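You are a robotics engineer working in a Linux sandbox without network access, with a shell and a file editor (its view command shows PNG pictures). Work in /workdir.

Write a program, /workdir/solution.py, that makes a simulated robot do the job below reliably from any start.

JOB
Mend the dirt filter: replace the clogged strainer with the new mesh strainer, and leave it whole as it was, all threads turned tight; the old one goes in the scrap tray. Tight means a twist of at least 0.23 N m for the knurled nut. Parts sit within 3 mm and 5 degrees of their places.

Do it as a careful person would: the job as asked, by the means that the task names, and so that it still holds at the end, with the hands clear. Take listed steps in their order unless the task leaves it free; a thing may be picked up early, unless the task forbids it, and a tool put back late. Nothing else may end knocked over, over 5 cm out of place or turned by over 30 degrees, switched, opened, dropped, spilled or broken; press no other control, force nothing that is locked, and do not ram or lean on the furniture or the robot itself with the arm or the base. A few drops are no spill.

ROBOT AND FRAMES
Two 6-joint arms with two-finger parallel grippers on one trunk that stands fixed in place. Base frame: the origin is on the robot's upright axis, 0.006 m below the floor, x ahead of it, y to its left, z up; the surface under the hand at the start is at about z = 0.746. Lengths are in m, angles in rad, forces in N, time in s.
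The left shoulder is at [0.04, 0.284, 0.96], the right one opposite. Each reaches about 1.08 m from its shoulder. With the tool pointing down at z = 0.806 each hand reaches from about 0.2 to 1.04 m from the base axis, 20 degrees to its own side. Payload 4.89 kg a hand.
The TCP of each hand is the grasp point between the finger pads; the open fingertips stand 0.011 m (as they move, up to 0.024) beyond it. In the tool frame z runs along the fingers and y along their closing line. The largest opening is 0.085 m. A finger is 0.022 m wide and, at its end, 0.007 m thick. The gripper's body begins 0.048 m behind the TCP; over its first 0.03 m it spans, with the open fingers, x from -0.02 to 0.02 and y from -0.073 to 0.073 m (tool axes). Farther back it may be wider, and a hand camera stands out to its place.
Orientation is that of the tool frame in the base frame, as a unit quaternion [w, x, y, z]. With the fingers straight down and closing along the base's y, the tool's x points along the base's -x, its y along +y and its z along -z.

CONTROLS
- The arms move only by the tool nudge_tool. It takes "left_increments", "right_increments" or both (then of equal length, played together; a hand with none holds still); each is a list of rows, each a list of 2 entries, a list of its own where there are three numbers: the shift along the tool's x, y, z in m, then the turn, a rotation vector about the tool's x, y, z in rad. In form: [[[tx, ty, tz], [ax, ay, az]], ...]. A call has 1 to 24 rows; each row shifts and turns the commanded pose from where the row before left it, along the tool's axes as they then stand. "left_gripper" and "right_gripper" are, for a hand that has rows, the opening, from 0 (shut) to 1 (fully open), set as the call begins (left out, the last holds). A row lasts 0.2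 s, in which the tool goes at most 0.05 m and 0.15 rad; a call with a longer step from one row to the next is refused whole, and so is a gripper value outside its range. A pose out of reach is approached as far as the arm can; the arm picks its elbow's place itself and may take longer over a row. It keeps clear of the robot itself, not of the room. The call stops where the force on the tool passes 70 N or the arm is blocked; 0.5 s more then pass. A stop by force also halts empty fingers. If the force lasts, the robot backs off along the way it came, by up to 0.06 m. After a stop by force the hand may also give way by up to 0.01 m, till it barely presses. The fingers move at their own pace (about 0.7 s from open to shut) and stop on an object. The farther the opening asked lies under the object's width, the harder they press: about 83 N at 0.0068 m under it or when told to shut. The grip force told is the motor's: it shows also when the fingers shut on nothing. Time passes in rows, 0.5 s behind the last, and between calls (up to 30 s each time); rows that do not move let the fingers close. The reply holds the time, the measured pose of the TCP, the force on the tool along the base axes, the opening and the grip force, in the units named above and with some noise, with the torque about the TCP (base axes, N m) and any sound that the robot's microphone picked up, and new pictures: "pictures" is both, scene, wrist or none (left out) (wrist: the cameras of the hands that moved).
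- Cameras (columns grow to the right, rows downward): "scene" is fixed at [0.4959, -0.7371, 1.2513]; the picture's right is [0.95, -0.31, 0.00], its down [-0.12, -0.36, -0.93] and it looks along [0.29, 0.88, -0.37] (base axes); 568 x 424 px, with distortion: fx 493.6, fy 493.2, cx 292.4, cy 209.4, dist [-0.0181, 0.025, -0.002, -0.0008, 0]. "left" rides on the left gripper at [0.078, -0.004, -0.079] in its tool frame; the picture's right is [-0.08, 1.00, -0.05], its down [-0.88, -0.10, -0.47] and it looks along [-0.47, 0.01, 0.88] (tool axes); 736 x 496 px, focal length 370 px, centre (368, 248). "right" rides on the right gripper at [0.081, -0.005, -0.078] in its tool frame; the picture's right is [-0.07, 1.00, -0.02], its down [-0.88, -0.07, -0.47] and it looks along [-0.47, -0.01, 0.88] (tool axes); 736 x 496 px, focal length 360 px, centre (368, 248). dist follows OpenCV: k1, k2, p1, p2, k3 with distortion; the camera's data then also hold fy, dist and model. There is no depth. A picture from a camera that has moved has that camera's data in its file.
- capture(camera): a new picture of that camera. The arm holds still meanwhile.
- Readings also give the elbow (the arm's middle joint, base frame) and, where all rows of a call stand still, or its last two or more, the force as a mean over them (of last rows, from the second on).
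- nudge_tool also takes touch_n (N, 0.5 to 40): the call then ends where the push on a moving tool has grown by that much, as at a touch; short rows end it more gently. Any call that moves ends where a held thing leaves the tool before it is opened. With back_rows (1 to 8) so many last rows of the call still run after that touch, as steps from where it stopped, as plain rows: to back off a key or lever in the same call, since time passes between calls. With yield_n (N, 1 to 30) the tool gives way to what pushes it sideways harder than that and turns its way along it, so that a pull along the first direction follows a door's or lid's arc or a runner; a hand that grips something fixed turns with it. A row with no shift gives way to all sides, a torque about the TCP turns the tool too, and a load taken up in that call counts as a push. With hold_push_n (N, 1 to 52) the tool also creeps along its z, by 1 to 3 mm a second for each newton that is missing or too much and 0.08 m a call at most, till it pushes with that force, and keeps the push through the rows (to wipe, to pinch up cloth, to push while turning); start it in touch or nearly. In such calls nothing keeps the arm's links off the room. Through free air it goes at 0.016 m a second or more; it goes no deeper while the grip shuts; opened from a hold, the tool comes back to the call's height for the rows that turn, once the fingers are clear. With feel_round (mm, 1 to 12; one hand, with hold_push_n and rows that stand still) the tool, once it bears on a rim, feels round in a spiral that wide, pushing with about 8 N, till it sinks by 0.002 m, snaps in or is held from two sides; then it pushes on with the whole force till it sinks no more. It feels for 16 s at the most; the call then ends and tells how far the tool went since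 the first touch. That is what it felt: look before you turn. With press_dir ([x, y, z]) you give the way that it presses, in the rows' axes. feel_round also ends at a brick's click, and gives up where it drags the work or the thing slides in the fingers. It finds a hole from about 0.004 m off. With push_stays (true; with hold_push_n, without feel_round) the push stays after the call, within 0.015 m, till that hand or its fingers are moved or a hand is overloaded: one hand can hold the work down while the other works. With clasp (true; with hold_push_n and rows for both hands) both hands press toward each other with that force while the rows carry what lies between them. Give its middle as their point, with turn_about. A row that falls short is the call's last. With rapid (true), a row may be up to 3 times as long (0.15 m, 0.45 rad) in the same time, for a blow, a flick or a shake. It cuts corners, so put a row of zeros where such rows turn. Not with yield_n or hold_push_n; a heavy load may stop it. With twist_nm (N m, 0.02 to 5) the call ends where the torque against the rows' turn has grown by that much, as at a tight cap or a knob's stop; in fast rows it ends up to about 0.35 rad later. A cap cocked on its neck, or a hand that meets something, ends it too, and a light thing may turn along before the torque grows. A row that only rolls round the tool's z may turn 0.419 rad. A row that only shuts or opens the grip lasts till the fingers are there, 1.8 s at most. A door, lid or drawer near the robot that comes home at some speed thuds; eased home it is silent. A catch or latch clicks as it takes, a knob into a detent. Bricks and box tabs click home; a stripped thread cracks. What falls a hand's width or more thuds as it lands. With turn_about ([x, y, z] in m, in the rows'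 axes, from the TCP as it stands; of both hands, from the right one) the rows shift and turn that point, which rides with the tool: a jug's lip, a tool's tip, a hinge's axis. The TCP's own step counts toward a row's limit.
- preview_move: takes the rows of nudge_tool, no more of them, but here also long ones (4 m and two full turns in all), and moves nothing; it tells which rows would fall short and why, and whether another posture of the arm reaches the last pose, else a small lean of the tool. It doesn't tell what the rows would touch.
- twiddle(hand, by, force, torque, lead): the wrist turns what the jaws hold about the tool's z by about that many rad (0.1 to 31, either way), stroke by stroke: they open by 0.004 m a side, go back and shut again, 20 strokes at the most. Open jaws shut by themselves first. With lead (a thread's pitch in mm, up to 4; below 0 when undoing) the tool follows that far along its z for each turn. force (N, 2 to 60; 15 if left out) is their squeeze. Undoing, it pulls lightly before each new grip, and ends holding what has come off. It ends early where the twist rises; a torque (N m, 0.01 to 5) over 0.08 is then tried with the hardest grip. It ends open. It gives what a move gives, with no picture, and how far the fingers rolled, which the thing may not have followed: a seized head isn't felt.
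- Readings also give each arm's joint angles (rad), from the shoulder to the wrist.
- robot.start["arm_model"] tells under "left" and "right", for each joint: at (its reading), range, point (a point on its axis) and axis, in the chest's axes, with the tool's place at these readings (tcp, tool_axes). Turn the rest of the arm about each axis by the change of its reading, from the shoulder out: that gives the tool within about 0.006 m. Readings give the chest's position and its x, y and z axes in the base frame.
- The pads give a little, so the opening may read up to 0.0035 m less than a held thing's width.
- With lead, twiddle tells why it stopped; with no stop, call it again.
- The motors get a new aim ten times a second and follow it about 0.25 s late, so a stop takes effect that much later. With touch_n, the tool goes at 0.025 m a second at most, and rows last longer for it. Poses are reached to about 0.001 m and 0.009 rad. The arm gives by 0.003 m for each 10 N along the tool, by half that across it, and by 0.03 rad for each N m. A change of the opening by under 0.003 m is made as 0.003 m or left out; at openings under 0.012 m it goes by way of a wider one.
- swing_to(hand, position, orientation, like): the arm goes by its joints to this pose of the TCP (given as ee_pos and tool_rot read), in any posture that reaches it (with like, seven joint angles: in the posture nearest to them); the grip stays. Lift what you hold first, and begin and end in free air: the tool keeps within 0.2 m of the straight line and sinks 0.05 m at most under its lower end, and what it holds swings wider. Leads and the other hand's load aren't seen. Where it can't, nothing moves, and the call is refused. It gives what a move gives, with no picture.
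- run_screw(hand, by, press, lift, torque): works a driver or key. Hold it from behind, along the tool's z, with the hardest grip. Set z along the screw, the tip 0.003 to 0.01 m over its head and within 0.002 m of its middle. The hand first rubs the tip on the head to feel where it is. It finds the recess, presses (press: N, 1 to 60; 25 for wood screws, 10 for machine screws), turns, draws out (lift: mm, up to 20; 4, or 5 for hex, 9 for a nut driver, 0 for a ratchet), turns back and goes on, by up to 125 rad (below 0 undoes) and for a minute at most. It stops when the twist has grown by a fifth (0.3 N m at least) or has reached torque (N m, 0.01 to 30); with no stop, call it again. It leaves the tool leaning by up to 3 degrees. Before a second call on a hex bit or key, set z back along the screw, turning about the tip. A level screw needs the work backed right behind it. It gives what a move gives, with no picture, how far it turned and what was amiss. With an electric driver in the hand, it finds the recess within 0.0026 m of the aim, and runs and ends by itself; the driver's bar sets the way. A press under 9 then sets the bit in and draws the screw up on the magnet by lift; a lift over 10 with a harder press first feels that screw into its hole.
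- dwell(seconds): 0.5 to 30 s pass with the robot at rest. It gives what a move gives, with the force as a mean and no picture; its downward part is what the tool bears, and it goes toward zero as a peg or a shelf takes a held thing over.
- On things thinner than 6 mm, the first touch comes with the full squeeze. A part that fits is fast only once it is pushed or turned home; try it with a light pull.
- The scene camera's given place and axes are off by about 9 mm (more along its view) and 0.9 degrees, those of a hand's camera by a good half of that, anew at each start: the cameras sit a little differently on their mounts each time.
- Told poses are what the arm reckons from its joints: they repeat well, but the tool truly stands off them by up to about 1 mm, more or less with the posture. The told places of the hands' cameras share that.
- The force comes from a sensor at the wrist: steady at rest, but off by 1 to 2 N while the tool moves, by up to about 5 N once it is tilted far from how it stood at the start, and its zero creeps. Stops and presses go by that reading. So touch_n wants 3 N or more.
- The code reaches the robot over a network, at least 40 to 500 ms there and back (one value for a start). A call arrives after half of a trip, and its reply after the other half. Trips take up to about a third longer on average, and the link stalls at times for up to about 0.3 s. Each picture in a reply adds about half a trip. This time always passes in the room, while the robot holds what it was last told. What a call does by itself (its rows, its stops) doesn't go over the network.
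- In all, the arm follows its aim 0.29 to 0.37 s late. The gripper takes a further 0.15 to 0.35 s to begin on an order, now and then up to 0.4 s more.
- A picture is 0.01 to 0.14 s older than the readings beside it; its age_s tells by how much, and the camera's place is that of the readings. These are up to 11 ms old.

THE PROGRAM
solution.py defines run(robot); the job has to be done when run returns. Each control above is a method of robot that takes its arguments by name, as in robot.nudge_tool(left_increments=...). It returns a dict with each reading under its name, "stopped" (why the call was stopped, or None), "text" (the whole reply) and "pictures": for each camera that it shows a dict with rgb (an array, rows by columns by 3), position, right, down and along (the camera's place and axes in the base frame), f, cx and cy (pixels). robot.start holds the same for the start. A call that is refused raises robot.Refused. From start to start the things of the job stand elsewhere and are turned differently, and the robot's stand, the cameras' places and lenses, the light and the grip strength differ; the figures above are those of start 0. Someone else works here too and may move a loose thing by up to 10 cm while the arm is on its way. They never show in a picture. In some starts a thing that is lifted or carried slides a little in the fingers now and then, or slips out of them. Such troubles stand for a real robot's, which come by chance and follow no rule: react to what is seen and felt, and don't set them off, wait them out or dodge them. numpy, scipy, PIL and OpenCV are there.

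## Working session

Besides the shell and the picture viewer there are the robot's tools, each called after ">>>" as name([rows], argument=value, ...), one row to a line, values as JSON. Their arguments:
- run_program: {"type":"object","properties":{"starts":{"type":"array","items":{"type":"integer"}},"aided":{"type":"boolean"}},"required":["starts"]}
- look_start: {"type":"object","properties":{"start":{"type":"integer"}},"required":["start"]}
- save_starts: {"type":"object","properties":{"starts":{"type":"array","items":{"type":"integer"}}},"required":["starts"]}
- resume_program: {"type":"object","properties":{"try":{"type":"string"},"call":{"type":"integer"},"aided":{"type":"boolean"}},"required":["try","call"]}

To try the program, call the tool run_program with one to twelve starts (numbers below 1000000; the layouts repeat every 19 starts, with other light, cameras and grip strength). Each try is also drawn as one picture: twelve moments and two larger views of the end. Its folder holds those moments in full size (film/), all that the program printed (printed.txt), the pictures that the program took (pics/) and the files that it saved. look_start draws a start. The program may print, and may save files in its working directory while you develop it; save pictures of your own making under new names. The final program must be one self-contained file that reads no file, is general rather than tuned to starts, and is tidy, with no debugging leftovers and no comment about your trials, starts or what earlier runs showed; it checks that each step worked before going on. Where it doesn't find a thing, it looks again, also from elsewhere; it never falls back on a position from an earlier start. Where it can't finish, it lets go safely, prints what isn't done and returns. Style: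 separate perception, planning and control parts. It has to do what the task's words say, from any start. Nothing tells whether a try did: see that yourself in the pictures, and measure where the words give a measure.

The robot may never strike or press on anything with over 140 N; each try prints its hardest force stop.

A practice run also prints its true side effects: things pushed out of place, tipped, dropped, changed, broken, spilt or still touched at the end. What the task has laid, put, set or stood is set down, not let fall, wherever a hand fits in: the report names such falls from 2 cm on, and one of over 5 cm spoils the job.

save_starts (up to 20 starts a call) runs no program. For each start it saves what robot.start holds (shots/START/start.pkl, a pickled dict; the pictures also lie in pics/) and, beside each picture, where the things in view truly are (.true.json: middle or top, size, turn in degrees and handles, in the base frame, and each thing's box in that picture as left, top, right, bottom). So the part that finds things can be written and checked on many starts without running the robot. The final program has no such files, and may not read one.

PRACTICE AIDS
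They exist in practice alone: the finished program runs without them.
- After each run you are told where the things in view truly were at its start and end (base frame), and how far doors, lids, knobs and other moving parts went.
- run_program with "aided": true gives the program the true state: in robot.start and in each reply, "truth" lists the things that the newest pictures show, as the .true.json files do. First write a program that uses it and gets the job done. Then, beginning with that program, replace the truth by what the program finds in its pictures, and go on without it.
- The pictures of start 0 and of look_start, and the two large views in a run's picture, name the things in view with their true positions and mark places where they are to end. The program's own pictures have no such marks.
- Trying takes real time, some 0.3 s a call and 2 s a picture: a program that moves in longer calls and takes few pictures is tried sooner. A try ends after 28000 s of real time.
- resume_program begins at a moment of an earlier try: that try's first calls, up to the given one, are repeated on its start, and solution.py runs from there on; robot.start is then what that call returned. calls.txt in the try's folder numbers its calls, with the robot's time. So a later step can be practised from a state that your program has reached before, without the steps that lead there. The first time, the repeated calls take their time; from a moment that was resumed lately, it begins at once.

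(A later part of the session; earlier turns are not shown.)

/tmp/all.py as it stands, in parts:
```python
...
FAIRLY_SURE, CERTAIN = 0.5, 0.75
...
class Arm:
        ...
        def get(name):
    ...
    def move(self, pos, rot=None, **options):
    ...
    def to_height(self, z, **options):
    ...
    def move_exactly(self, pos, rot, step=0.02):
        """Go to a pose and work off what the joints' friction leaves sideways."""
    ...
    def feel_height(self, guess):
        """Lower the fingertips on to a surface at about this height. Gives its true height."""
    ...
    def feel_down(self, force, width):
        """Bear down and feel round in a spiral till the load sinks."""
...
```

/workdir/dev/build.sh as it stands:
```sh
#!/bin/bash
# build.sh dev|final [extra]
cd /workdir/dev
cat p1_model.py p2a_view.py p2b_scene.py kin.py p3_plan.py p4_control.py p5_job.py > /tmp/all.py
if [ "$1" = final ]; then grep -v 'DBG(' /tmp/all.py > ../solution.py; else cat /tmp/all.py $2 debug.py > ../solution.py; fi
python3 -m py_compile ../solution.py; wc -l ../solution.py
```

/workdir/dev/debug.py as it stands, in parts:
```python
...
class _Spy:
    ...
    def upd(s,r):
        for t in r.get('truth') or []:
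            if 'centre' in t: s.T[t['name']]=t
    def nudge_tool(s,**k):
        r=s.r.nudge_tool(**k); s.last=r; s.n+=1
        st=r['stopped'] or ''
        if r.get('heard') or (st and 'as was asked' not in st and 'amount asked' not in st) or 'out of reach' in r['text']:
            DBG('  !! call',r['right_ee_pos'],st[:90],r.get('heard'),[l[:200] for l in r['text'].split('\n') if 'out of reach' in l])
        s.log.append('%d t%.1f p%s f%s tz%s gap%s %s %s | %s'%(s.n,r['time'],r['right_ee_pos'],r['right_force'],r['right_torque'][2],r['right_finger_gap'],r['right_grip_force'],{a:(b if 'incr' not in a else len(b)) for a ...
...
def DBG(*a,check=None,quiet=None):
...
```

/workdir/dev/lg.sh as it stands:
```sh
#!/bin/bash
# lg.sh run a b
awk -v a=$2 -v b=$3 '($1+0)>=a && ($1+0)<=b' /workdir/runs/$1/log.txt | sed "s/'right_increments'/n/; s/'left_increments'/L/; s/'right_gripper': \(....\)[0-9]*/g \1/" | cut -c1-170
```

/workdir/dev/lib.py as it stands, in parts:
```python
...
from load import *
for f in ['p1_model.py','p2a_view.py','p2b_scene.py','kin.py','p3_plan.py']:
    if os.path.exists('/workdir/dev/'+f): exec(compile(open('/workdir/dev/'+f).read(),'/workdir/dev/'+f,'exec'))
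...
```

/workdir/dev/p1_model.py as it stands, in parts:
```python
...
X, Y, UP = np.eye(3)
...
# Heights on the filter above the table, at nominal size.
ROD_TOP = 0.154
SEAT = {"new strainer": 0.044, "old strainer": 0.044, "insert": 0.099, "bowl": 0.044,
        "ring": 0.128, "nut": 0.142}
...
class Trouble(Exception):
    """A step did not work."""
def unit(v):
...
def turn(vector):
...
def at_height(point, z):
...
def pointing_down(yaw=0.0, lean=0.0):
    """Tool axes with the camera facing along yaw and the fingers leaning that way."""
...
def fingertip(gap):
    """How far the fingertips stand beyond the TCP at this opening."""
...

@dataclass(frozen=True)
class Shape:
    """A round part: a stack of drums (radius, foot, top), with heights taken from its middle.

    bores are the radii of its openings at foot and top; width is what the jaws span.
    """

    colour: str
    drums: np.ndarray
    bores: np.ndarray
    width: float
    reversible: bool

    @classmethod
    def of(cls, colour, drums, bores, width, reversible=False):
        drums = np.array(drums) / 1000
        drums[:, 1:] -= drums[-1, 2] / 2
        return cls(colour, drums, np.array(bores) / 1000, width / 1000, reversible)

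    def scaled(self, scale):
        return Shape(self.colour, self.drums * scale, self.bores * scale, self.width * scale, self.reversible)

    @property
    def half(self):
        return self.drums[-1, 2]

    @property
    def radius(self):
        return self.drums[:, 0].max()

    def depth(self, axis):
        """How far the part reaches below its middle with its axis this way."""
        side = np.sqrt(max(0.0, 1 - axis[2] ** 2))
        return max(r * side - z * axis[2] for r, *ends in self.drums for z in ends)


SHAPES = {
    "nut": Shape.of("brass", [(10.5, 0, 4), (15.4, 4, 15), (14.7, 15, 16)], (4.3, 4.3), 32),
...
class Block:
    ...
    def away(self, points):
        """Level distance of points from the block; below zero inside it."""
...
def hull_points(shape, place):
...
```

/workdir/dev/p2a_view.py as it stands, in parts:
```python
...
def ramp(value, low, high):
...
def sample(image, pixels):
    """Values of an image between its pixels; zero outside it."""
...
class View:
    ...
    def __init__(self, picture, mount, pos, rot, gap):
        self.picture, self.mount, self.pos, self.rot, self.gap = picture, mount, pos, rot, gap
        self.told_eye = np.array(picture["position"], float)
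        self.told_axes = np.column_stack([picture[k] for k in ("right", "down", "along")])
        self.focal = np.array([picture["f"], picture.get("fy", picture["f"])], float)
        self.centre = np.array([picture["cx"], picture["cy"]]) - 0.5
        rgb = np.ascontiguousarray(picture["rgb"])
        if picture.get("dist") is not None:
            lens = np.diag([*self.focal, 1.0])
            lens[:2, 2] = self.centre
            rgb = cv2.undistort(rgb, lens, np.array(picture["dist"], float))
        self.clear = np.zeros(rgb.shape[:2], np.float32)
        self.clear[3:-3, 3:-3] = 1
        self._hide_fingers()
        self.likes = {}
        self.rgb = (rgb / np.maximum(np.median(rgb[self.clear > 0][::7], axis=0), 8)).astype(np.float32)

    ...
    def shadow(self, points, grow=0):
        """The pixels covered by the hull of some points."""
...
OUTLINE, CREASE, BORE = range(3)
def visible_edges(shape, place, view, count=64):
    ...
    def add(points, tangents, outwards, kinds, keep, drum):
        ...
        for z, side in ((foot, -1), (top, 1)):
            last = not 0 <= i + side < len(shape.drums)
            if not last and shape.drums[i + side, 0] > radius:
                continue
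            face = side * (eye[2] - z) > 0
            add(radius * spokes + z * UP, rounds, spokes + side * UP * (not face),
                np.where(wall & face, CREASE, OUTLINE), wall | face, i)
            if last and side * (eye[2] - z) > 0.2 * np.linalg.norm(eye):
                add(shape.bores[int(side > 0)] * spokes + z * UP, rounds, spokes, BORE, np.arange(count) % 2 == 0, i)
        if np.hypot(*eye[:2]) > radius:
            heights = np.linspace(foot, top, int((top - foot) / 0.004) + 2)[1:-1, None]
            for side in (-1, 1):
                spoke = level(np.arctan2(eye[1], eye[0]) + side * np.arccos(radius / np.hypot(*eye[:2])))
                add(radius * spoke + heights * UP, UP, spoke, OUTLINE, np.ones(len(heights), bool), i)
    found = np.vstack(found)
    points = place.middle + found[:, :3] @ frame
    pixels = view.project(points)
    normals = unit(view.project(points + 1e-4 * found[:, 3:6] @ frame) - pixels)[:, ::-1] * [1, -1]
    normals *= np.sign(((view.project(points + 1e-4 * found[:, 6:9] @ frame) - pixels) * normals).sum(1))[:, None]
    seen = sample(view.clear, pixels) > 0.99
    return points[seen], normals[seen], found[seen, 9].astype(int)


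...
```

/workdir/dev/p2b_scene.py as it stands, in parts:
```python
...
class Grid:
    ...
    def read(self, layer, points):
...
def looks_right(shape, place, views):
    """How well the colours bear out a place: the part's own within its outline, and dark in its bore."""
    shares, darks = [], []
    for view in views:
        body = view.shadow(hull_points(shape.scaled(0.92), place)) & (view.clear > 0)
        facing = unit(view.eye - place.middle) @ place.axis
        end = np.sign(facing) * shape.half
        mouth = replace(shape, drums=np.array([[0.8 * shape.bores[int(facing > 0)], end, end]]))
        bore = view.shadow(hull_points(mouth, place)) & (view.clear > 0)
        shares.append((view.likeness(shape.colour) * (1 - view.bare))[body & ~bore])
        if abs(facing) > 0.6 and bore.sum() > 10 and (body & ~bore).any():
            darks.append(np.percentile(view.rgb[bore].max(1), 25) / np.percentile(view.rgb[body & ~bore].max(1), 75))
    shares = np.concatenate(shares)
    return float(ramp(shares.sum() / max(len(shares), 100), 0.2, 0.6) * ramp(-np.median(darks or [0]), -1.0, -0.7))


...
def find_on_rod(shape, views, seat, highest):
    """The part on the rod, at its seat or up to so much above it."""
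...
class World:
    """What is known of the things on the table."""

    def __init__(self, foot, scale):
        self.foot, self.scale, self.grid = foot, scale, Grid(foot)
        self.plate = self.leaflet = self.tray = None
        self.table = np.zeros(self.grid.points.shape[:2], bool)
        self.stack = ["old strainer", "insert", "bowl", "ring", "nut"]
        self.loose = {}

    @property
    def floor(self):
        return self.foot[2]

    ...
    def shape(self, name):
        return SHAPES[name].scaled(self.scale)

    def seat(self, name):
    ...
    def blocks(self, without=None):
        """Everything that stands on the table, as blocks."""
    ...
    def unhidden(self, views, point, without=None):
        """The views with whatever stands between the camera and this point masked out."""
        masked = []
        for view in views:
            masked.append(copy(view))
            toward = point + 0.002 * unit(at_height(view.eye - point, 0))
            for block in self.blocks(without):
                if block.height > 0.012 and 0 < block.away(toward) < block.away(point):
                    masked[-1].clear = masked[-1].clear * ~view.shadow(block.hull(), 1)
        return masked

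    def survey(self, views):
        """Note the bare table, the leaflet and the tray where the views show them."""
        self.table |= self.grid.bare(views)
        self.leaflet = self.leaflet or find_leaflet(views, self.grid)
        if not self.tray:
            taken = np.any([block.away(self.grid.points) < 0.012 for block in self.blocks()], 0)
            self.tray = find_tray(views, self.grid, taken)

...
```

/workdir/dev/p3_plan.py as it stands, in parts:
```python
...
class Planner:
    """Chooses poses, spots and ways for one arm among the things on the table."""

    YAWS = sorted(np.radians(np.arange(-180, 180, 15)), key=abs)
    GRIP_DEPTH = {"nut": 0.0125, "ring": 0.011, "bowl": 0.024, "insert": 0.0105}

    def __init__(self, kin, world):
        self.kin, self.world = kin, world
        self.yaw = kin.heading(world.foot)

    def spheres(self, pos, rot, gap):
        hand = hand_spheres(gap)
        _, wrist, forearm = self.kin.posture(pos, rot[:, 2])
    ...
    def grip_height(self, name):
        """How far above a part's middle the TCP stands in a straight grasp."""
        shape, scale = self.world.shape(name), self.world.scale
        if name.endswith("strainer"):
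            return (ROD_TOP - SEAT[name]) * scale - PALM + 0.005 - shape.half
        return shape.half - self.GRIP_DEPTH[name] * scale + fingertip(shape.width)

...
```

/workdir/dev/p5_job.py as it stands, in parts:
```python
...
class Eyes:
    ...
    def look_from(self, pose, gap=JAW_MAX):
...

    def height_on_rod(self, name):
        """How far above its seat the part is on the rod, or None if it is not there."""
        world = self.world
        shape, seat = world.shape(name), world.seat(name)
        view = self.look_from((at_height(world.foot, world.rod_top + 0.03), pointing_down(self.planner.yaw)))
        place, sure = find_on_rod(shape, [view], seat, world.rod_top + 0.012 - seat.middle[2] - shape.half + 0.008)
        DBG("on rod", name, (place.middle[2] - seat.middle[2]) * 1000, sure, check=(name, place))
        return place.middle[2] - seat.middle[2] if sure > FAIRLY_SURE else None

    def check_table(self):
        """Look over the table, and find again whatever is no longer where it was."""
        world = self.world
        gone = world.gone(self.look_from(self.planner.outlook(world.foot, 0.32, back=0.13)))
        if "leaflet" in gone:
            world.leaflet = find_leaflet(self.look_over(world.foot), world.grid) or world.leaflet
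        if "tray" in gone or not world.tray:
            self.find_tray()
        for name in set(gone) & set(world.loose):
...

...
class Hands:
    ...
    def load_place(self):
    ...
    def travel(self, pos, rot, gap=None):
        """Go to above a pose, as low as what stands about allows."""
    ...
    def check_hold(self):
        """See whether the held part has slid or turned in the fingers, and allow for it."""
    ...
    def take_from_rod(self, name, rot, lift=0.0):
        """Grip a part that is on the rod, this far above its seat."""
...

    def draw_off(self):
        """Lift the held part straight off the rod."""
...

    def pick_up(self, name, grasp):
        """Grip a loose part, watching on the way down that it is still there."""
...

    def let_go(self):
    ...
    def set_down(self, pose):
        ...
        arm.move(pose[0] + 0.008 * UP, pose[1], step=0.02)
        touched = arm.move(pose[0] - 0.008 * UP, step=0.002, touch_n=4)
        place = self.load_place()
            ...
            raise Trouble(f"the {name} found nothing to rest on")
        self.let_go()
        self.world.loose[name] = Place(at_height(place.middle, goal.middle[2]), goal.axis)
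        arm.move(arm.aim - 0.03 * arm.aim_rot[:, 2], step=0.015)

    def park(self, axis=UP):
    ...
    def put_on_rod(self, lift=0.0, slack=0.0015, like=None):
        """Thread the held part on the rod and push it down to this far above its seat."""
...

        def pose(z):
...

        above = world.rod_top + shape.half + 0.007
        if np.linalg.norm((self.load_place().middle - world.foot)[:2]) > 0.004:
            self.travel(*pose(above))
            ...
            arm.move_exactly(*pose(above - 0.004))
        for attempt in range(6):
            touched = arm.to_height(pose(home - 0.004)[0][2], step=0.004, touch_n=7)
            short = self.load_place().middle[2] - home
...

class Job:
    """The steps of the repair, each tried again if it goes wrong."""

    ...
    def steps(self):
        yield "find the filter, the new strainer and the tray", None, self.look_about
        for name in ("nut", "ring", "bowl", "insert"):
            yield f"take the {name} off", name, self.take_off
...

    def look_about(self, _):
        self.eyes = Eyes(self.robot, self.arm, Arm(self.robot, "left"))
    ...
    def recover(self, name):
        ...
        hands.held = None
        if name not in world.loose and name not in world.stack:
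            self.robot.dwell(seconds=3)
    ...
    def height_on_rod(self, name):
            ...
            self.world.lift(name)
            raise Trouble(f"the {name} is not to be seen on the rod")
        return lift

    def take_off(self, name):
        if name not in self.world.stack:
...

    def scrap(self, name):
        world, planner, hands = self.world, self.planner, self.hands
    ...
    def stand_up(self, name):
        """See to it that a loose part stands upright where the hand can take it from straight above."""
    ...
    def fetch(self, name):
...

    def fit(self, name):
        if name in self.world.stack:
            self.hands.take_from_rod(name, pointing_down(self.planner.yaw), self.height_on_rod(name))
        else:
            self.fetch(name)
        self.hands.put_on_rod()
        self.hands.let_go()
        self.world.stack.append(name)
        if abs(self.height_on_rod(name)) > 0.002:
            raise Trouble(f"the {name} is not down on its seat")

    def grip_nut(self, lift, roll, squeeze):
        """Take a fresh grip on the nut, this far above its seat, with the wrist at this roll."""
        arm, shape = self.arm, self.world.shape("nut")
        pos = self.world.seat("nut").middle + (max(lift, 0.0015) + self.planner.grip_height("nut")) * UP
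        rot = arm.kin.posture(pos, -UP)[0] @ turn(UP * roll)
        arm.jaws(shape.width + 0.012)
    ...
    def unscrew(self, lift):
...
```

View /workdir/start0/pics/000_scene.png

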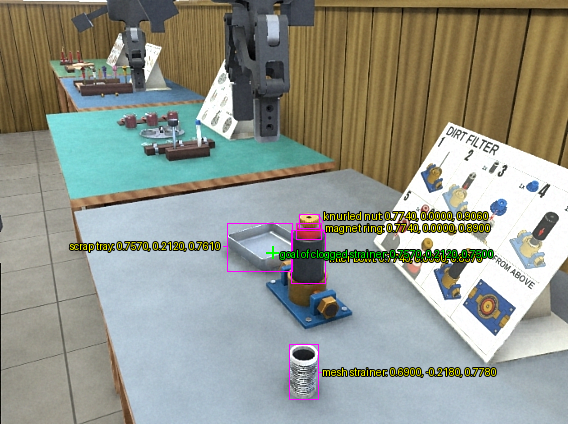

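View /workdir/pics/a.png

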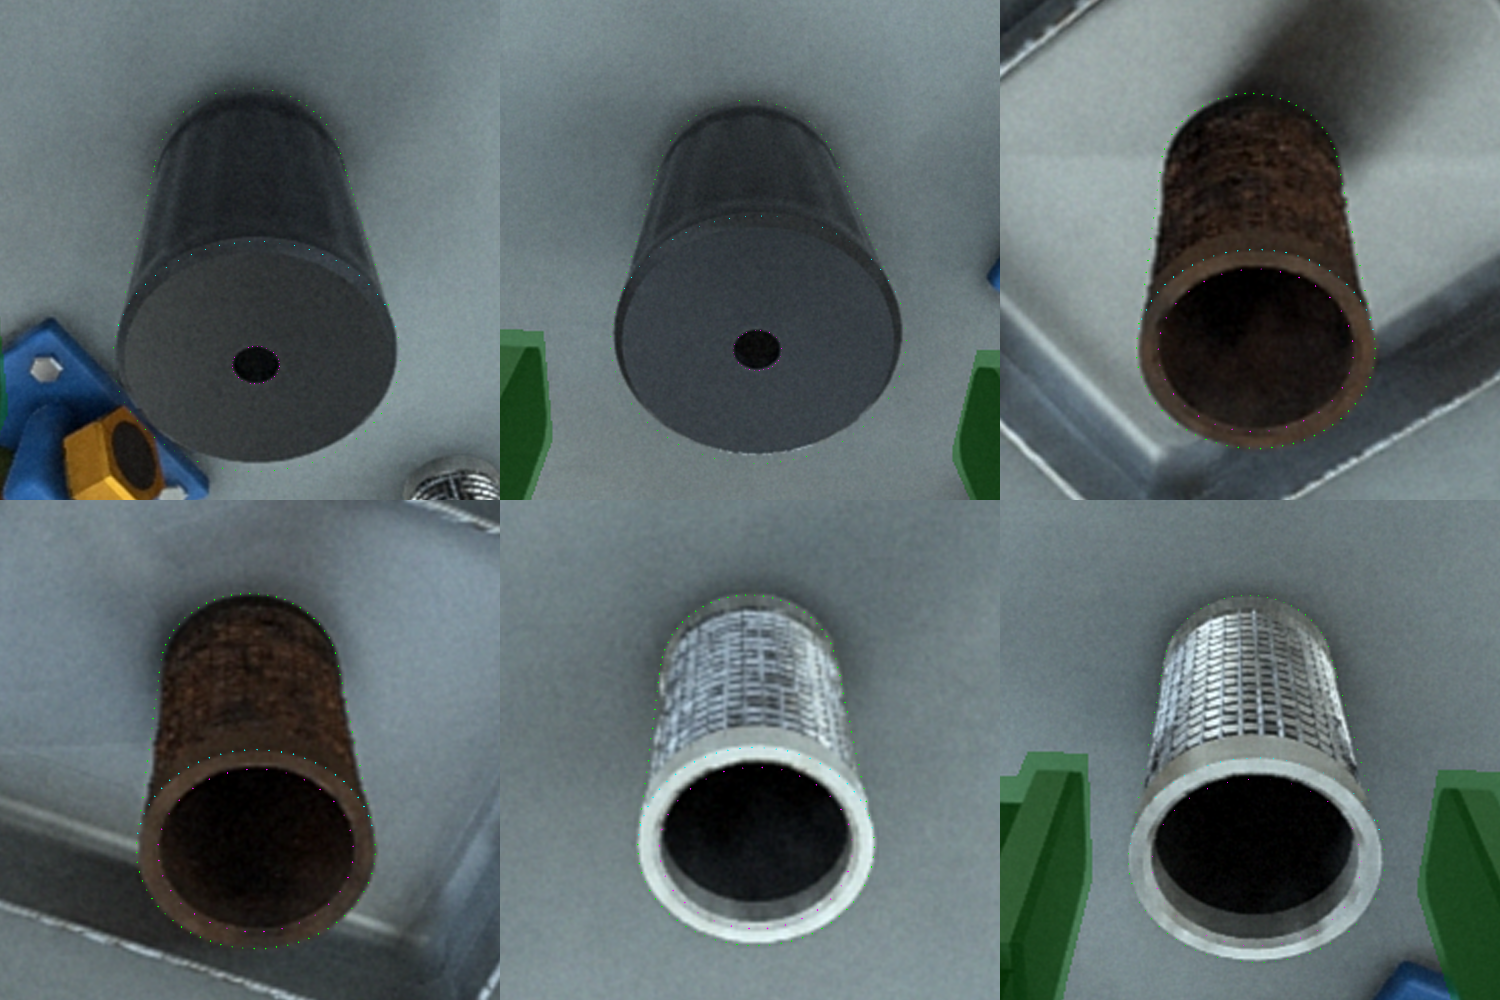

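```bash
cd /workdir/dev && git init -q 2>/dev/null; git add -A >/dev/null 2>&1; git -c user.name=a -c user.email=a@b commit -qm wip 2>/dev/null; cat > ed.py <<'EOF'
def sub(f,a,b,n=1):
    p='/workdir/dev/'+f; s=open(p).read()
    assert s.count(a)==n,(f,s.count(a),a[:80])
    open(p,'w').write(s.replace(a,b))
def between(f,a,b,new):
    """replace from a up to (not including) b"""
    p='/workdir/dev/'+f; s=open(p).read()
    assert s.count(a)==1,(f,s.count(a),a[:80])
    i=s.index(a); j=s.index(b,i+len(a)) if b else len(s)
    open(p,'w').write(s[:i]+new+s[j:])
EOF
python3 - <<'EOF'
from ed import *
between('p1_model.py','    """A round part: a stack of drums','    @property\n    def half','''    """A round part: a stack of drums (radius, foot, top), with heights taken from its middle.

    bores are the radii of its openings at foot and top, and marks those of circles on its faces.
    width is what the jaws span; cover is the share of it that shows its colour.
    """

    colour: str
    cover: float
    drums: np.ndarray
    bores: np.ndarray
    marks: np.ndarray
    width: float
    reversible: bool

    @classmethod
    def of(cls, colour, cover, drums, bores, width, marks=(), reversible=False):
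        """From sizes in millimetres, with heights taken from the foot."""
        drums = np.array(drums, float)
        drums[:, 1:] -= drums[-1, 2] / 2
        return cls(colour, cover, drums, np.array(bores), np.array(marks), width, reversible).scaled(0.001)

    def scaled(self, scale):
        return replace(self, **{size: getattr(self, size) * scale for size in ("drums", "bores", "marks", "width")})

''')
between('p1_model.py','SHAPES = {','@dataclass(frozen=True)\nclass Place','''STRAINER = [(17.9, 0, 5), (17.5, 5, 55), (17.9, 55, 60)]
BOWL = [(27.7, 0, 82), (26, 82, 84)]
SHAPES = {
    "nut": Shape.of("brass", 0.6, [(10.5, 0, 4), (15.4, 4, 15), (14.7, 15, 16)], (4.3, 4.3), 32),
    "ring": Shape.of("red", 0.3, [(21, 0, 14)], (4.6, 4.6), 42, (7.8, 17.2), reversible=True),
    "bowl": Shape.of("dark", 0.6, BOWL, (24.5, 4.6), 56),
    "bowl with ring": Shape.of("dark", 0.35, BOWL + [(21, 84, 98)], (24.5, 4.6), 56, (7.8, 17.2)),
    "insert": Shape.of("blue", 0.6, [(14.3, 0, 5), (21, 5, 8), (13, 8, 22)], (4.6, 4.6), 24),
    "old strainer": Shape.of("brown", 0.6, STRAINER, (14.7, 14.7), 36, reversible=True),
    "new strainer": Shape.of("mesh", 0.35, STRAINER, (14.7, 14.7), 36, reversible=True),
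}


''')
sub('p2a_view.py','''                add(shape.bores[int(side > 0)] * spokes + z * UP, rounds, spokes, BORE, np.arange(count) % 2 == 0, i)
''','''                bore, every_other = shape.bores[int(side > 0)], np.arange(count) % 2 == 0
                add(bore * spokes + z * UP, rounds, spokes, BORE, every_other, i)
                for mark in shape.marks[shape.marks > bore]:
                    add(mark * spokes + z * UP, rounds, spokes, OUTLINE, every_other, i)
''')
sub('p2a_view.py','''    seen = sample(view.clear, pixels) > 0.99
    return points''','''    seen = (sample(view.clear, pixels) > 0.99) & (points[:, 2] > view.lowest)
    return points''')
sub('p2a_view.py','''        self.likes = {}
''','''        self.lowest = -np.inf
        self.likes = {}
''')
sub('p2a_view.py','''    @property
    def eye(self):''','''    def without(self, *hulls, below=-np.inf):
        """The same picture, heedless of what these bodies hide and of edges below a height."""
        view = copy(self)
        view.lowest = below
        for hull in hulls:
            view.clear = view.clear * ~self.shadow(hull, 1)
        return view

    @property
    def eye(self):''')
between('p2b_scene.py','        masked = []\n','    def survey','''        blocks = [block for block in self.blocks(without) if block.height > 0.012]
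        nearer = [point + 0.002 * unit(at_height(view.eye - point, 0)) for view in views]
        return [view.without(*[block.hull() for block in blocks if 0 < block.away(near) < block.away(point)])
                for view, near in zip(views, nearer)]

''')
sub('p2b_scene.py','''    return float(ramp(shares.sum() / max(len(shares), 100), 0.2, 0.6) * ramp(-np.median(darks or [0]), -1.0, -0.7))''','''    cover = shares.sum() / max(len(shares), 100) / shape.cover
    return float(ramp(cover, 0.33, 1.0) * ramp(-np.median(darks or [0]), -1.0, -0.7))''')
EOF
python3 t2.py nut ring bowl insert "old strainer" "new strainer" 2>&1 | cut -c1-220
```

```text
nut share 0.86 look 1.00 free [-0.0566  0.0204 -0.034 ] 0.85 0.994 single [(0.2, 0.4), (0.1, 0.4), (0.3, 0.5)]
   r4.3 z16.0 kind2 96 med -0.26 iqr 0.67 sure 1.00
   r14.7 z16.0 kind0 106 med 0.02 iqr 0.58 sure 1.00
   r14.7 z16.0 kind1 86 med 0.66 iqr 0.65 sure 0.97
   r15.4 z15.0 kind0 106 med -0.06 iqr 0.59 sure 1.00
   r15.4 z15.0 kind1 86 med -0.26 iqr 0.74 sure 1.00
   r15.4 z4.0 kind0 86 med -0.56 iqr 0.78 sure 1.00
   r15.4 zside kind0 12 med -0.70 iqr 0.98 sure 1.00
ring share 0.88 look 1.00 free [-0.066  -0.0182 -0.295 ] 0.88 0.997 single [(0.2, 0.3), (0.1, 0.2), (0.1, 0.6)]
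   r4.6 z14.0 kind2 96 med 0.03 iqr 1.12 sure 1.00
   r7.8 z14.0 kind0 96 med -0.05 iqr 0.38 sure 1.00
   r17.2 z14.0 kind0 96 med -0.13 iqr 0.40 sure 1.00
   r21.0 z-0.0 kind0 82 med -0.10 iqr 0.42 sure 1.00
   r21.0 z14.0 kind0 110 med -0.10 iqr 0.56 sure 1.00
   r21.0 z14.0 kind1 82 med 0.05 iqr 0.31 sure 1.00
   r21.0 zside kind0 18 med -0.21 iqr 0.74 sure 1.00
bowl share 0.84 look 1.00 free [ 0.0183  0.0422 -0.0411] 0.88 0.996 single [(0.1, 0.0), (0.3, 0.1), (0.3, 0.1), (-0.1, 0.0), (0.2, -0.1)]
   r4.6 z84.0 kind2 160 med -0.28 iqr 0.26 sure 1.00
   r26.0 z84.0 kind0 190 med -0.23 iqr 0.69 sure 0.99
   r26.0 z84.0 kind1 130 med -0.17 iqr 0.37 sure 0.90
   r27.7 z-0.0 kind0 128 med -0.63 iqr 0.92 sure 1.00
   r27.7 z82.0 kind0 152 med -0.14 iqr 0.28 sure 1.00
   r27.7 z82.0 kind1 128 med 0.24 iqr 0.42 sure 0.96
   r27.7 zside kind0 210 med -0.22 iqr 0.36 sure 1.00
insert share 0.91 look 1.00 free [-0.0151 -0.0172  0.0568] 0.93 0.991 single [(-0.2, 0.4), (0.0, 0.4), (0.3, 0.3), (-0.2, 0.3), (-0.1, -0.0), (0.1, -0.1)]
   r4.6 z22.0 kind2 192 med -0.27 iqr 0.35 sure 1.00
   r13.0 z22.0 kind0 212 med -0.08 iqr 0.48 sure 1.00
   r13.0 z22.0 kind1 172 med -0.01 iqr 0.33 sure 1.00
   r13.0 zside kind0 36 med -0.11 iqr 0.54 sure 1.00
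   r21.0 z5.0 kind0 160 med -0.30 iqr 0.48 sure 1.00
   r21.0 z8.0 kind0 180 med -0.20 iqr 0.75 sure 1.00
   r21.0 z8.0 kind1 159 med 0.14 iqr 0.77 sure 0.99
old strainer share 0.82 look 1.00 free [ 0.0036  0.0177 -0.4332] 0.91 0.999 single [(0.2, 0.3), (0.4, 0.2), (0.2, 0.2)]
   r14.7 z60.0 kind2 96 med 0.04 iqr 0.99 sure 1.00
   r17.5 zside kind0 72 med -0.15 iqr 0.59 sure 1.00
   r17.9 z0.0 kind0 85 med -0.17 iqr 0.53 sure 1.00
   r17.9 z5.0 kind0 13 med -0.32 iqr 0.81 sure 1.00
   r17.9 z5.0 kind1 85 med 0.25 iqr 1.26 sure 1.00
   r17.9 z55.0 kind0 85 med 0.30 iqr 0.76 sure 0.94
   r17.9 z60.0 kind0 107 med -0.03 iqr 0.28 sure 1.00
   r17.9 z60.0 kind1 85 med -0.04 iqr 0.27 sure 1.00
   r17.9 zside kind0 12 med -0.12 iqr 0.56 sure 1.00
new strainer share 0.76 look 1.00 free [ 0.2488  0.0475 -0.8205] 0.86 1.001 single [(0.8, -0.0), (0.4, 0.5), (0.5, 0.0), (0.0, 0.0), (-0.0, 0.0), (0.3, -0.2)]
   r14.7 z60.0 kind2 192 med -0.15 iqr 1.15 sure 1.00
   r17.5 zside kind0 144 med -0.08 iqr 0.36 sure 0.99
   r17.9 z0.0 kind0 167 med -0.14 iqr 0.43 sure 0.97
   r17.9 z5.0 kind0 27 med -0.12 iqr 0.31 sure 1.00
   r17.9 z5.0 kind1 167 med -0.43 iqr 0.97 sure 0.98
   r17.9 z55.0 kind0 167 med 0.41 iqr 0.61 sure 0.96
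   r17.9 z60.0 kind0 217 med -0.05 iqr 0.37 sure 1.00
   r17.9 z60.0 kind1 167 med 0.12 iqr 0.51 sure 1.00
   r17.9 zside kind0 24 med -0.13 iqr 0.50 sure 1.00
```

```bash
cd /workdir/dev && python3 - <<'EOF'
from ed import *
sub('p2b_scene.py','''        self.stack = ["old strainer", "insert", "bowl", "ring", "nut"]
        self.loose = {}
''','''        self.stack = ["old strainer", "insert", "bowl", "nut"]
        self.loose = {}
        self.ring_on_bowl = True
''')
sub('p2b_scene.py','''    """What is known of the things on the table."""
''','''    """What is known of the things on the table.

    The magnet ring clings to the bowl, so the two count as one part unless they come apart.
    """
''')
sub('p2b_scene.py','''        return SHAPES[name].scaled(self.scale)
''','''        return SHAPES["bowl with ring" if name == "bowl" and self.ring_on_bowl else name].scaled(self.scale)

    def knows(self, name):
        return name in self.stack or name in self.loose or (name == "ring" and self.ring_on_bowl)
''')
sub('p3_plan.py','''        return shape.half - self.GRIP_DEPTH[name] * scale + fingertip(shape.width)''','''        return self.TIPS_ABOVE_FOOT[name] * scale + fingertip(shape.width) - shape.half''')
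sub('p3_plan.py','''    GRIP_DEPTH = {"nut": 0.0125, "ring": 0.011, "bowl": 0.024, "insert": 0.0105}''','''    TIPS_ABOVE_FOOT = {"nut": 0.0035, "ring": 0.003, "bowl": 0.055, "insert": 0.0115}''')

between('p5_job.py','    def height_on_rod(self, name):\n        """How far above','    def check_table','''    def height_on_rod(self, name, views=None):
        """How far above its seat the part is on the rod, or None if it is not there."""
        world = self.world
        shape, seat = world.shape(name), world.seat(name)
        over = at_height(world.foot, world.rod_top + 0.03)
        views = views or [self.look_from((over, pointing_down(self.planner.yaw + yaw))) for yaw in (-2.4, 0)]
        views = [view.without(below=world.floor + SEAT_RIM * world.scale) for view in views]
        place, sure = find_on_rod(shape, views, seat, world.rod_top + 0.02 - seat.middle[2] - shape.half)
        DBG("on rod", name, (place.middle[2] - seat.middle[2]) * 1000, sure, check=(name, place))
        return place.middle[2] - seat.middle[2] if sure > FAIRLY_SURE else None

''')
sub('p1_model.py','ROD_TOP = 0.154\n','ROD_TOP, SEAT_RIM = 0.154, 0.06\n')

between('p5_job.py','    def draw_off(self):','    def pick_up','''    def feel_lift(self, name, guess=0.0):
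        """Touch the top of a part on the rod. Gives its height above its seat."""
        top = self.world.seat(name).middle + self.world.shape(name).half * UP
        self.travel(top, pointing_down(self.planner.yaw), 0.016)
        lift = self.arm.feel_height(top[2] + guess) - top[2]
        self.arm.to_height(self.arm.pos[2] + 0.01)
        DBG("felt", name, lift * 1000)
        return lift

    def rock(self):
        """Raise the held part a little and rock it, so that the part under it lets go."""
        arm = self.arm
        pos, rot, pivot = arm.aim + 0.005 * UP, arm.aim_rot, self.load_place().middle + 0.005 * UP
        for angle in (0, 0.04, -0.04, 0.05, -0.05, 0):
            tip = turn(rot[:, 0] * angle)
            arm.move(pivot + tip @ (pos - pivot), tip @ rot)

    def draw_off(self):
        """Lift the held part straight off the rod."""
        foot = self.load_place().middle[2] - self.world.shape(self.held).half
        self.arm.to_height(self.arm.pos[2] + self.world.rod_top + 0.007 - foot, step=0.012)

    def draw_off_alone(self):
        """Lift the held part off the rod, and see that the one under it stays behind."""
        arm, world, start = self.arm, self.world, self.arm.aim[2]
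        for _ in range(4):
            self.rock()
            self.draw_off()
            view = arm.view(self.eyes.mount).without(hull_points(world.shape(self.held), self.load_place()))
            lift = self.eyes.height_on_rod(world.stack[-1], [view])
            if lift is not None and lift < 0.015:
                return
            arm.to_height(start, step=0.005, touch_n=5)
        raise Trouble(f"the {world.stack[-1]} clings to the {self.held}")

''')
between('p5_job.py','        touched = arm.move(pose[0] - 0.008 * UP','        self.let_go()\n        self.world.loose[name]','''        arm.to_height(self.world.floor, step=0.002, touch_n=4)
        place = self.load_place()
        DBG("set down", name, (arm.pos - pose[0]) * 1000, place.middle)
''')
between('p5_job.py','        for attempt in range(6):\n            touched','class Job','''        for force in (8, 8, 25, 45):
            if sink() < slack:
                return
            arm.feel_down(force if self.load_place().middle[2] < home + 0.006 else 8, 4)
            if sink() < slack:
                return
            arm.to_height(arm.aim[2] + 0.004)
            self.check_hold()
            arm.move_exactly(*pose(self.load_place().middle[2]))
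        raise Trouble(f"the {self.held} does not go down the rod")


''')
sub('p5_job.py','''        above = world.rod_top + shape.half + 0.007
''','''        def sink():
            arm.to_height(pose(home - 0.006)[0][2], step=0.004, touch_n=7)
            DBG("push", self.held, round((self.load_place().middle[2] - home) * 1000, 1), (self.load_place().middle - world.foot)[:2] * 1000, arm.force)
            return self.load_place().middle[2] - home

        above = world.rod_top + shape.half + 0.007
''')
between('p5_job.py','''        for name in ("nut", "ring", "bowl", "insert"):''','    def look_about','''        yield "take the nut off", "nut", self.take_off
        yield "measure the filter's height", "bowl", self.measure
        for name in ("bowl", "ring", "insert"):
            yield f"take the {name} off", name, self.take_off
        yield "put the clogged strainer in the scrap tray", "old strainer", self.scrap
        for name in ("new strainer", "insert", "bowl", "ring"):
            yield f"fit the {name}", name, self.fit
        yield "screw the nut on tight", "nut", self.screw_on

''')
sub('p5_job.py','''        if name not in world.loose and name not in world.stack:''','''        if not world.knows(name):''')
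between('p5_job.py','    def take_off(self, name):','    def scrap','''    def measure(self, name):
        """Take the filter's size from its top without the nut, which may have sat short of tight."""
        self.world.scale += self.hands.feel_lift(name) / SEAT["nut"]

    def take_off(self, name):
        world, hands = self.world, self.hands
        if name in world.stack:
            self.eyes.check_table()
            lift = self.height_on_rod(name)
            if name == "nut":
                self.unscrew(hands.feel_lift(name, lift))
            else:
                hands.take_from_rod(name, pointing_down(self.planner.yaw), lift)
            if name == "insert":
                hands.draw_off_alone()
            else:
                hands.draw_off()
            hands.park()
        elif name in world.loose:
            self.stand_up(name)

''')
sub('p5_job.py','''            raise Trouble(f"the {name} is not to be seen on the rod")
        return lift
''','''            raise Trouble(f"the {name} is not to be seen on the rod")
        return lift if lift > 0.0025 else 0.0
''')
between('p5_job.py','    def fit(self, name):','    def grip_nut','''    def fit(self, name):
        world, hands = self.world, self.hands
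        if name == "ring" and world.ring_on_bowl:
            return
        if name in world.stack:
            hands.take_from_rod(name, pointing_down(self.planner.yaw), self.height_on_rod(name))
        else:
            self.fetch(name)
        hands.put_on_rod()
        self.arm.to_height(self.arm.pos[2] - 0.008, step=0.001, touch_n=15)
        hands.let_go()
        world.stack.append(name)
        if hands.feel_lift(name, self.height_on_rod(name)) > 0.0015:
            raise Trouble(f"the {name} is not down on its seat")

''')
# dev: log jumps
sub('debug.py','''            if 'centre' in t: s.T[t['name']]=t
''','''            if 'centre' in t:
                o=s.T.get(t['name']); s.T[t['name']]=t=dict(t,n=s.n)
                if o and np.linalg.norm(np.subtract(o['centre'],t['centre']))>0.004 and s.last['right_grip_force']<3 and not o.get('held'):
                    DBG('JUMP',t['name'],'since',o['n'],o['centre'],'->',t['centre'],t['tilt'])
                t['held']=s.last['right_grip_force']>3 and np.linalg.norm(np.subtract(t['centre'],s.last['right_ee_pos']))<0.07
''')
sub('debug.py',"and s.last['right_grip_force']<3 and not","and not")
EOF
./build.sh dev
```

```text
1888 ../solution.py
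```

>>> run_program(starts=[21,22,0,23], aided=true)

```text
start 21: the program ran to its end; ended at 1206 s after 699 calls; force stops 0; side effects: none; picture: runs/031_start21/film.png
truly, at the start (base frame, m): mesh strainer middle [0.515, -0.237, 0.782], turned -13.0 degrees; filter bowl middle [0.633, -0.093, 0.841], turned -95.0 degrees; magnet ring middle [0.633, -0.093, 0.893], turned -95.0 degrees; knurled nut middle [0.633, -0.093, 0.909], turned -95.0 degrees; scrap tray top [0.628, 0.135, 0.754], turned -92.0 degrees
truly, at the end (base frame, m): mesh strainer middle [0.633, -0.093, 0.828], turned -15.0 degrees; filter bowl middle [0.632, -0.093, 0.841], turned -91.0 degrees; magnet ring middle [0.633, -0.093, 0.893], turned -91.0 degrees; knurled nut middle [0.633, -0.093, 0.909], turned -121.0 degrees; clogged strainer middle [0.634, 0.135, 0.786], turned -89.0 degrees; scrap tray top [0.628, 0.135, 0.754], turned -92.0 degrees
The nut is on its seat and bore 0.87 N m.
The filter is mended.

start 22: the program ran to its end; ended at 253 s after 119 calls; force stops 6, the hardest at 321 N; side effects: none; picture: runs/031_start22/film.png
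truly, at the start (base frame, m): mesh strainer middle [0.503, -0.126, 0.764], turned -178.0 degrees; filter bowl middle [0.661, -0.082, 0.817], turned -94.0 degrees; magnet ring middle [0.661, -0.082, 0.864], turned -94.0 degrees; knurled nut middle [0.661, -0.082, 0.88], turned -98.0 degrees; scrap tray top [0.675, 0.118, 0.739], turned -93.0 degrees; scrap tray middle [0.675, 0.118, 0.751], turned -93.0 degrees
truly, at the end (base frame, m): mesh strainer middle [0.564, -0.141, 0.764], turned 179.0 degrees; filter bowl middle [0.661, -0.083, 0.817], turned -91.0 degrees; magnet ring middle [0.661, -0.083, 0.864], turned -87.0 degrees; knurled nut middle [0.661, -0.082, 0.88], turned -73.0 degrees; scrap tray top [0.675, 0.118, 0.739], turned -93.0 degrees
the fingers felt nothing where the pictures show a surface
the right arm did not get to its aim
the part slipped out of the fingers
the right arm did not get to its aim
the right arm did not get to its aim
the right arm did not get to its aim
the right arm did not get to its aim
the right arm did not get to its aim
Stopped: it went wrong too often. Not done: take the nut off; measure the filter's height; take the bowl off; take the ring off; take the insert off; put the clogged strainer in the scrap tray; fit the new strainer; fit the insert; fit the bowl; fit the ring; screw the nut on tight.

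start 0: the program ran to its end; ended at 1049 s after 574 calls; force stops 0; side effects: none; picture: runs/031_start0/film.png
truly, at the start (base frame, m): mesh strainer middle [0.69, -0.218, 0.778], turned 155.0 degrees; filter bowl middle [0.774, 0.0, 0.837], turned -81.0 degrees; magnet ring middle [0.774, 0.0, 0.89], turned -81.0 degrees; knurled nut middle [0.774, 0.0, 0.906], turned -81.0 degrees; scrap tray top [0.757, 0.212, 0.75], turned -71.0 degrees; scrap tray middle [0.757, 0.212, 0.761], turned -71.0 degrees
truly, at the end (base frame, m): mesh strainer middle [0.774, 0.0, 0.825], turned 166.0 degrees; filter bowl middle [0.774, 0.0, 0.837], turned -81.0 degrees; magnet ring middle [0.774, 0.0, 0.89], turned -84.0 degrees; knurled nut middle [0.774, 0.0, 0.906], turned 28.0 degrees; clogged strainer middle [0.759, 0.213, 0.782], turned -84.0 degrees; scrap tray top [0.757, 0.212, 0.75], turned -71.0 degrees
the part slipped out of the fingers
The nut is on its seat and bore 0.51 N m.
The filter is mended.

start 23: the program ran to its end; ended at 238 s after 122 calls; force stops 6, the hardest at 102 N; side effects: none; picture: runs/031_start23/film.png
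truly, at the start (base frame, m): mesh strainer middle [0.852, -0.033, 0.765], turned 121.0 degrees; filter bowl middle [0.68, -0.053, 0.82], turned -98.0 degrees; magnet ring middle [0.68, -0.053, 0.869], turned -98.0 degrees; knurled nut middle [0.68, -0.053, 0.884], turned 82.0 degrees; scrap tray top [0.693, 0.174, 0.74], turned -103.0 degrees
truly, at the end (base frame, m): mesh strainer middle [0.852, -0.033, 0.765], turned 121.0 degrees; filter bowl middle [0.68, -0.053, 0.82], turned -98.0 degrees; magnet ring middle [0.68, -0.052, 0.869], turned -95.0 degrees; knurled nut middle [0.68, -0.053, 0.885], turned -175.0 degrees; scrap tray top [0.693, 0.174, 0.74], turned -103.0 degrees
the fingers felt nothing where the pictures show a surface
the right arm did not get to its aim
the right arm did not get to its aim
the right arm did not get to its aim
the right arm did not get to its aim
the right arm did not get to its aim
the fingers felt nothing where the pictures show a surface
the right arm did not get to its aim
Stopped: it went wrong too often. Not done: take the nut off; measure the filter's height; take the bowl off; take the ring off; take the insert off; put the clogged strainer in the scrap tray; fit the new strainer; fit the insert; fit the bowl; fit the ring; screw the nut on tight.
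```

```bash
cd /workdir/runs && cut -c1-190 031_start22/dbg.txt | sed 's/np.float64//g' | head -30; ../dev/lg.sh 031_start22 64 80; echo; cut -c1-190 031_start23/dbg.txt | sed 's/np.float64//g' | head -16
```

```text
[31 51s] calib [ 0.6614 -0.0825  0.8874] 0.131 [  1.5  -6.7  -7.   10.4 -16.    7.8]
[34 58s] calib [ 0.6614 -0.0825  0.8878] 0.1229 [(0.00097), (-0.005887), (-0.006606), (0.013286), (-0.013794), (0.003772)]
[34 58s] scale 0.9683
[43 71s] search new strainer Place(middle=array([ 0.5024, -0.1265,  0.7623]), axis=array([0.0119, 0.0041, 0.9999])) 0.8585534
[47 101s] JUMP mesh strainer since 43 [0.503, -0.126, 0.764] -> [0.564, -0.141, 0.764] 0
[54 118s] closer new strainer Place(middle=array([ 0.5637, -0.1413,  0.7631]), axis=array([-0.0101,  0.0048,  0.9999])) 0.857069  ERR [-0.3 -0.3 -0.9] tilt 1/0
[57 133s] table 0.7354 0.7348 0.9646 Block(foot=array([0.6739, 0.1175, 0.7354]), heading=(1.5707963267948966), half=array([0.075 , 0.0575]), height=0.03, rounding=0.0) Block(foot=a
[69 156s] on rod nut 0.1916 0.88973385  ERR [ 0.4 -0.5  0.3] tilt 0/0
[73 165s]   !! call [0.6599, -0.0827, 0.8967] stopped in row 3 (right hand): the force on the tool passed its limit at 105 N (the readin None []
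[74 167s]   !! call [0.6596, -0.0829, 0.9068] stopped in row 1 (right hand): the held thing left the tool; the commanded pose is now the None []
[85 188s] on rod nut 0.1777 0.8593156  ERR [ 0.4 -0.5  0.3] tilt 0/0
[87 192s]   !! call [0.6587, -0.0828, 0.8979] stopped in row 1 (right hand): the force on the tool passed its limit at 321 N (the readin None []
[98 214s] on rod nut 0.07966 0.88212925  ERR [ 0.4 -0.5  0.2] tilt 0/0
[100 218s]   !! call [0.6621, -0.0824, 0.8966] stopped in row 1 (right hand): the force on the tool passed its limit at 121 N (the readin None []
[101 219s]   !! call [0.6588, -0.083, 0.9023] stopped in row 3 (right hand): the force on the tool passed its limit at 87 N (the reading None []
[112 240s] on rod nut 0.356 0.8664122  ERR [ 0.4 -0.5  0.4] tilt 0/0
[114 245s]   !! call [0.6607, -0.0828, 0.8975] stopped in row 1 (right hand): the force on the tool passed its limit at 81 N (the reading None []
[115 246s]   !! call [0.661, -0.0842, 0.8964] stopped in row 3 (right hand): the force on the tool passed its limit at 87 N (the reading None []
64 t146.9 p[0.6619, -0.0822, 0.9148] f[-0.3, -0.2, -0.3] tz0.01 gap0.0851 0.0 {n: 2} off [-0.5 -0.3 -0.9] [-1.  2. -2.] | 
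66 t153.1 p[0.6616, -0.0819, 0.915] f[-0.2, -0.1, -0.2] tz0.01 gap0.0851 0.1 {n: 24, g 1.0} off [-0.2 -0.6 -1.1] [-6. -0. -3.] | 
67 t154.5 p[0.6616, -0.0819, 0.9151] f[-0.2, -0.3, -0.2] tz0.0 gap0.0851 0.0 {n: 3, g 1.0} off [-0.2 -0.6 -1.2] [-6. -1. -2.] | 
68 t155.7 p[0.6616, -0.0819, 0.9151] f[-0.5, -0.1, 0.0] tz0.0 gap0.0851 0.0 {n: 2} off [-0.2 -0.6 -1.1] [-6. -1.  0.] | 
70 t158.5 p[0.6625, -0.0818, 0.8946] f[-0.4, -1.9, 7.8] tz0.0 gap0.0304 66.0 {n: 2, g 0.18} off [-1.1 -0.7 -4.4] [1. 6. 2.] | 
71 t159.6 p[0.6619, -0.0823, 0.8968] f[15.1, 6.1, -57.7] tz-0.03 gap0.0299 65.7 {n: 1} off [-0.5 -0.1 28.3] [ 5. -7.  2.] | 
72 t163.6 p[0.6619, -0.0824, 0.8969] f[5.3, 2.6, -22.2] tz-0.02 gap0.0299 65.1 {'touch_n': 4, n: 16} off [-3.3 -0.5  0.2] [3. 2. 2.] | 
73 t164.9 p[0.6599, -0.0827, 0.8967] f[9.5, -4.5, -7.7] tz-0.02 gap0.0299 9.4 {n: 8, g 1.0} off [0. 0. 0.] [0. 0. 0.] | stopped in row 3 (right hand): the force on the to
74 t166.9 p[0.6596, -0.0829, 0.9068] f[-0.5, -1.4, 0.5] tz-0.03 gap0.0297 6.6 {n: 1} off [0. 0. 0.] [0. 0. 0.] | stopped in row 1 (right hand): the held thing left the to
75 t169.6 p[0.5379, -0.1231, 1.0547] f[-0.1, -0.2, 0.0] tz-0.01 gap0.0851 0.1 {n: 8, g 1.0} off [-0.   0.2  0.7] [2. 0. 0.] | 
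76 t170.9 p[0.5373, -0.1225, 1.0544] f[-0.1, 0.3, -0.4] tz0.02 gap0.0851 0.1 {n: 2} off [ 0.6 -0.4  1. ] [2. 0. 0.] | 
78 t177.1 p[0.6522, -0.085, 0.9254] f[-0.1, 0.5, 0.1] tz-0.01 gap0.0851 0.0 {n: 24, g 1.0} off [-0.3 -0.6 -0.6] [-1.  2. -1.] | 
79 t178.3 p[0.662, -0.0822, 0.9149] f[-0.6, -0.5, 0.6] tz0.0 gap0.0851 0.0 {n: 2, g 1.0} off [-0.6 -0.3 -1. ] [-1.  2. -2.] | 
80 t179.6 p[0.662, -0.0822, 0.9149] f[-0.8, -0.4, 0.7] tz-0.01 gap0.0851 0.1 {n: 2} off [-0.6 -0.3 -1. ] [-2.  3. -4.] | 

[31 50s] calib [ 0.6795 -0.0531  0.892 ] 0.2358 [-1.8  3.6  9.1 -7.3 -5.7 -5.1]
[34 57s] calib [ 0.6794 -0.0531  0.8931] 0.2409 [(-0.001699), (0.004946), (0.009381), (-0.001744), (-0.005541), (-0.005792)]
[34 57s] scale 1.003
[43 69s] search new strainer Place(middle=array([ 0.8529, -0.0324,  0.7647]), axis=array([0., 0., 1.])) 0.7724162
[54 98s] closer new strainer Place(middle=array([ 0.8518, -0.0336,  0.7656]), axis=array([0.0014, 0.0057, 1.    ])) 0.8528291  ERR [-0.2 -0.6  0.6] tilt 0/0
[57 116s] table 0.7364 0.7346 0.9918 Block(foot=array([0.6937, 0.1764, 0.7364]), heading=(1.3258177307567967), half=array([0.0855, 0.0637]), height=0.03, rounding=0.0) Block(foot=a
[69 139s] on rod nut 0.6029 0.8021978  ERR [-0.6 -0.1  0.8] tilt 0/0
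[74 148s]   !! call [0.6774, -0.0536, 0.9023] stopped in row 3 (right hand): the force on the tool passed its limit at 93 N (the reading None []
[85 169s] on rod nut 0.845 0.85347986  ERR [-0.6 -0.1  1. ] tilt 0/0
[87 173s]   !! call [0.6795, -0.0527, 0.9017] stopped in row 1 (right hand): the force on the tool passed its limit at 101 N (the readin None []
[88 174s]   !! call [0.6779, -0.0535, 0.9038] stopped in row 3 (right hand): the force on the tool passed its limit at 82 N (the reading None []
[99 195s] on rod nut 0.6707 0.8864469  ERR [-0.6 -0.1  0.8] tilt 0/0
[101 199s]   !! call [0.6794, -0.0529, 0.902] stopped in row 1 (right hand): the force on the tool passed its limit at 94 N (the reading None []
[102 200s]   !! call [0.6767, -0.0529, 0.9076] stopped in row 3 (right hand): the force on the tool passed its limit at 102 N (the readin None []
[114 223s] on rod nut 0.7512 0.8791209  ERR [-0.6 -0.1  0.9] tilt 0/0
[118 231s]   !! call [0.6778, -0.0532, 0.9042] stopped in row 3 (right hand): the force on the tool passed its limit at 82 N (the reading None []
```

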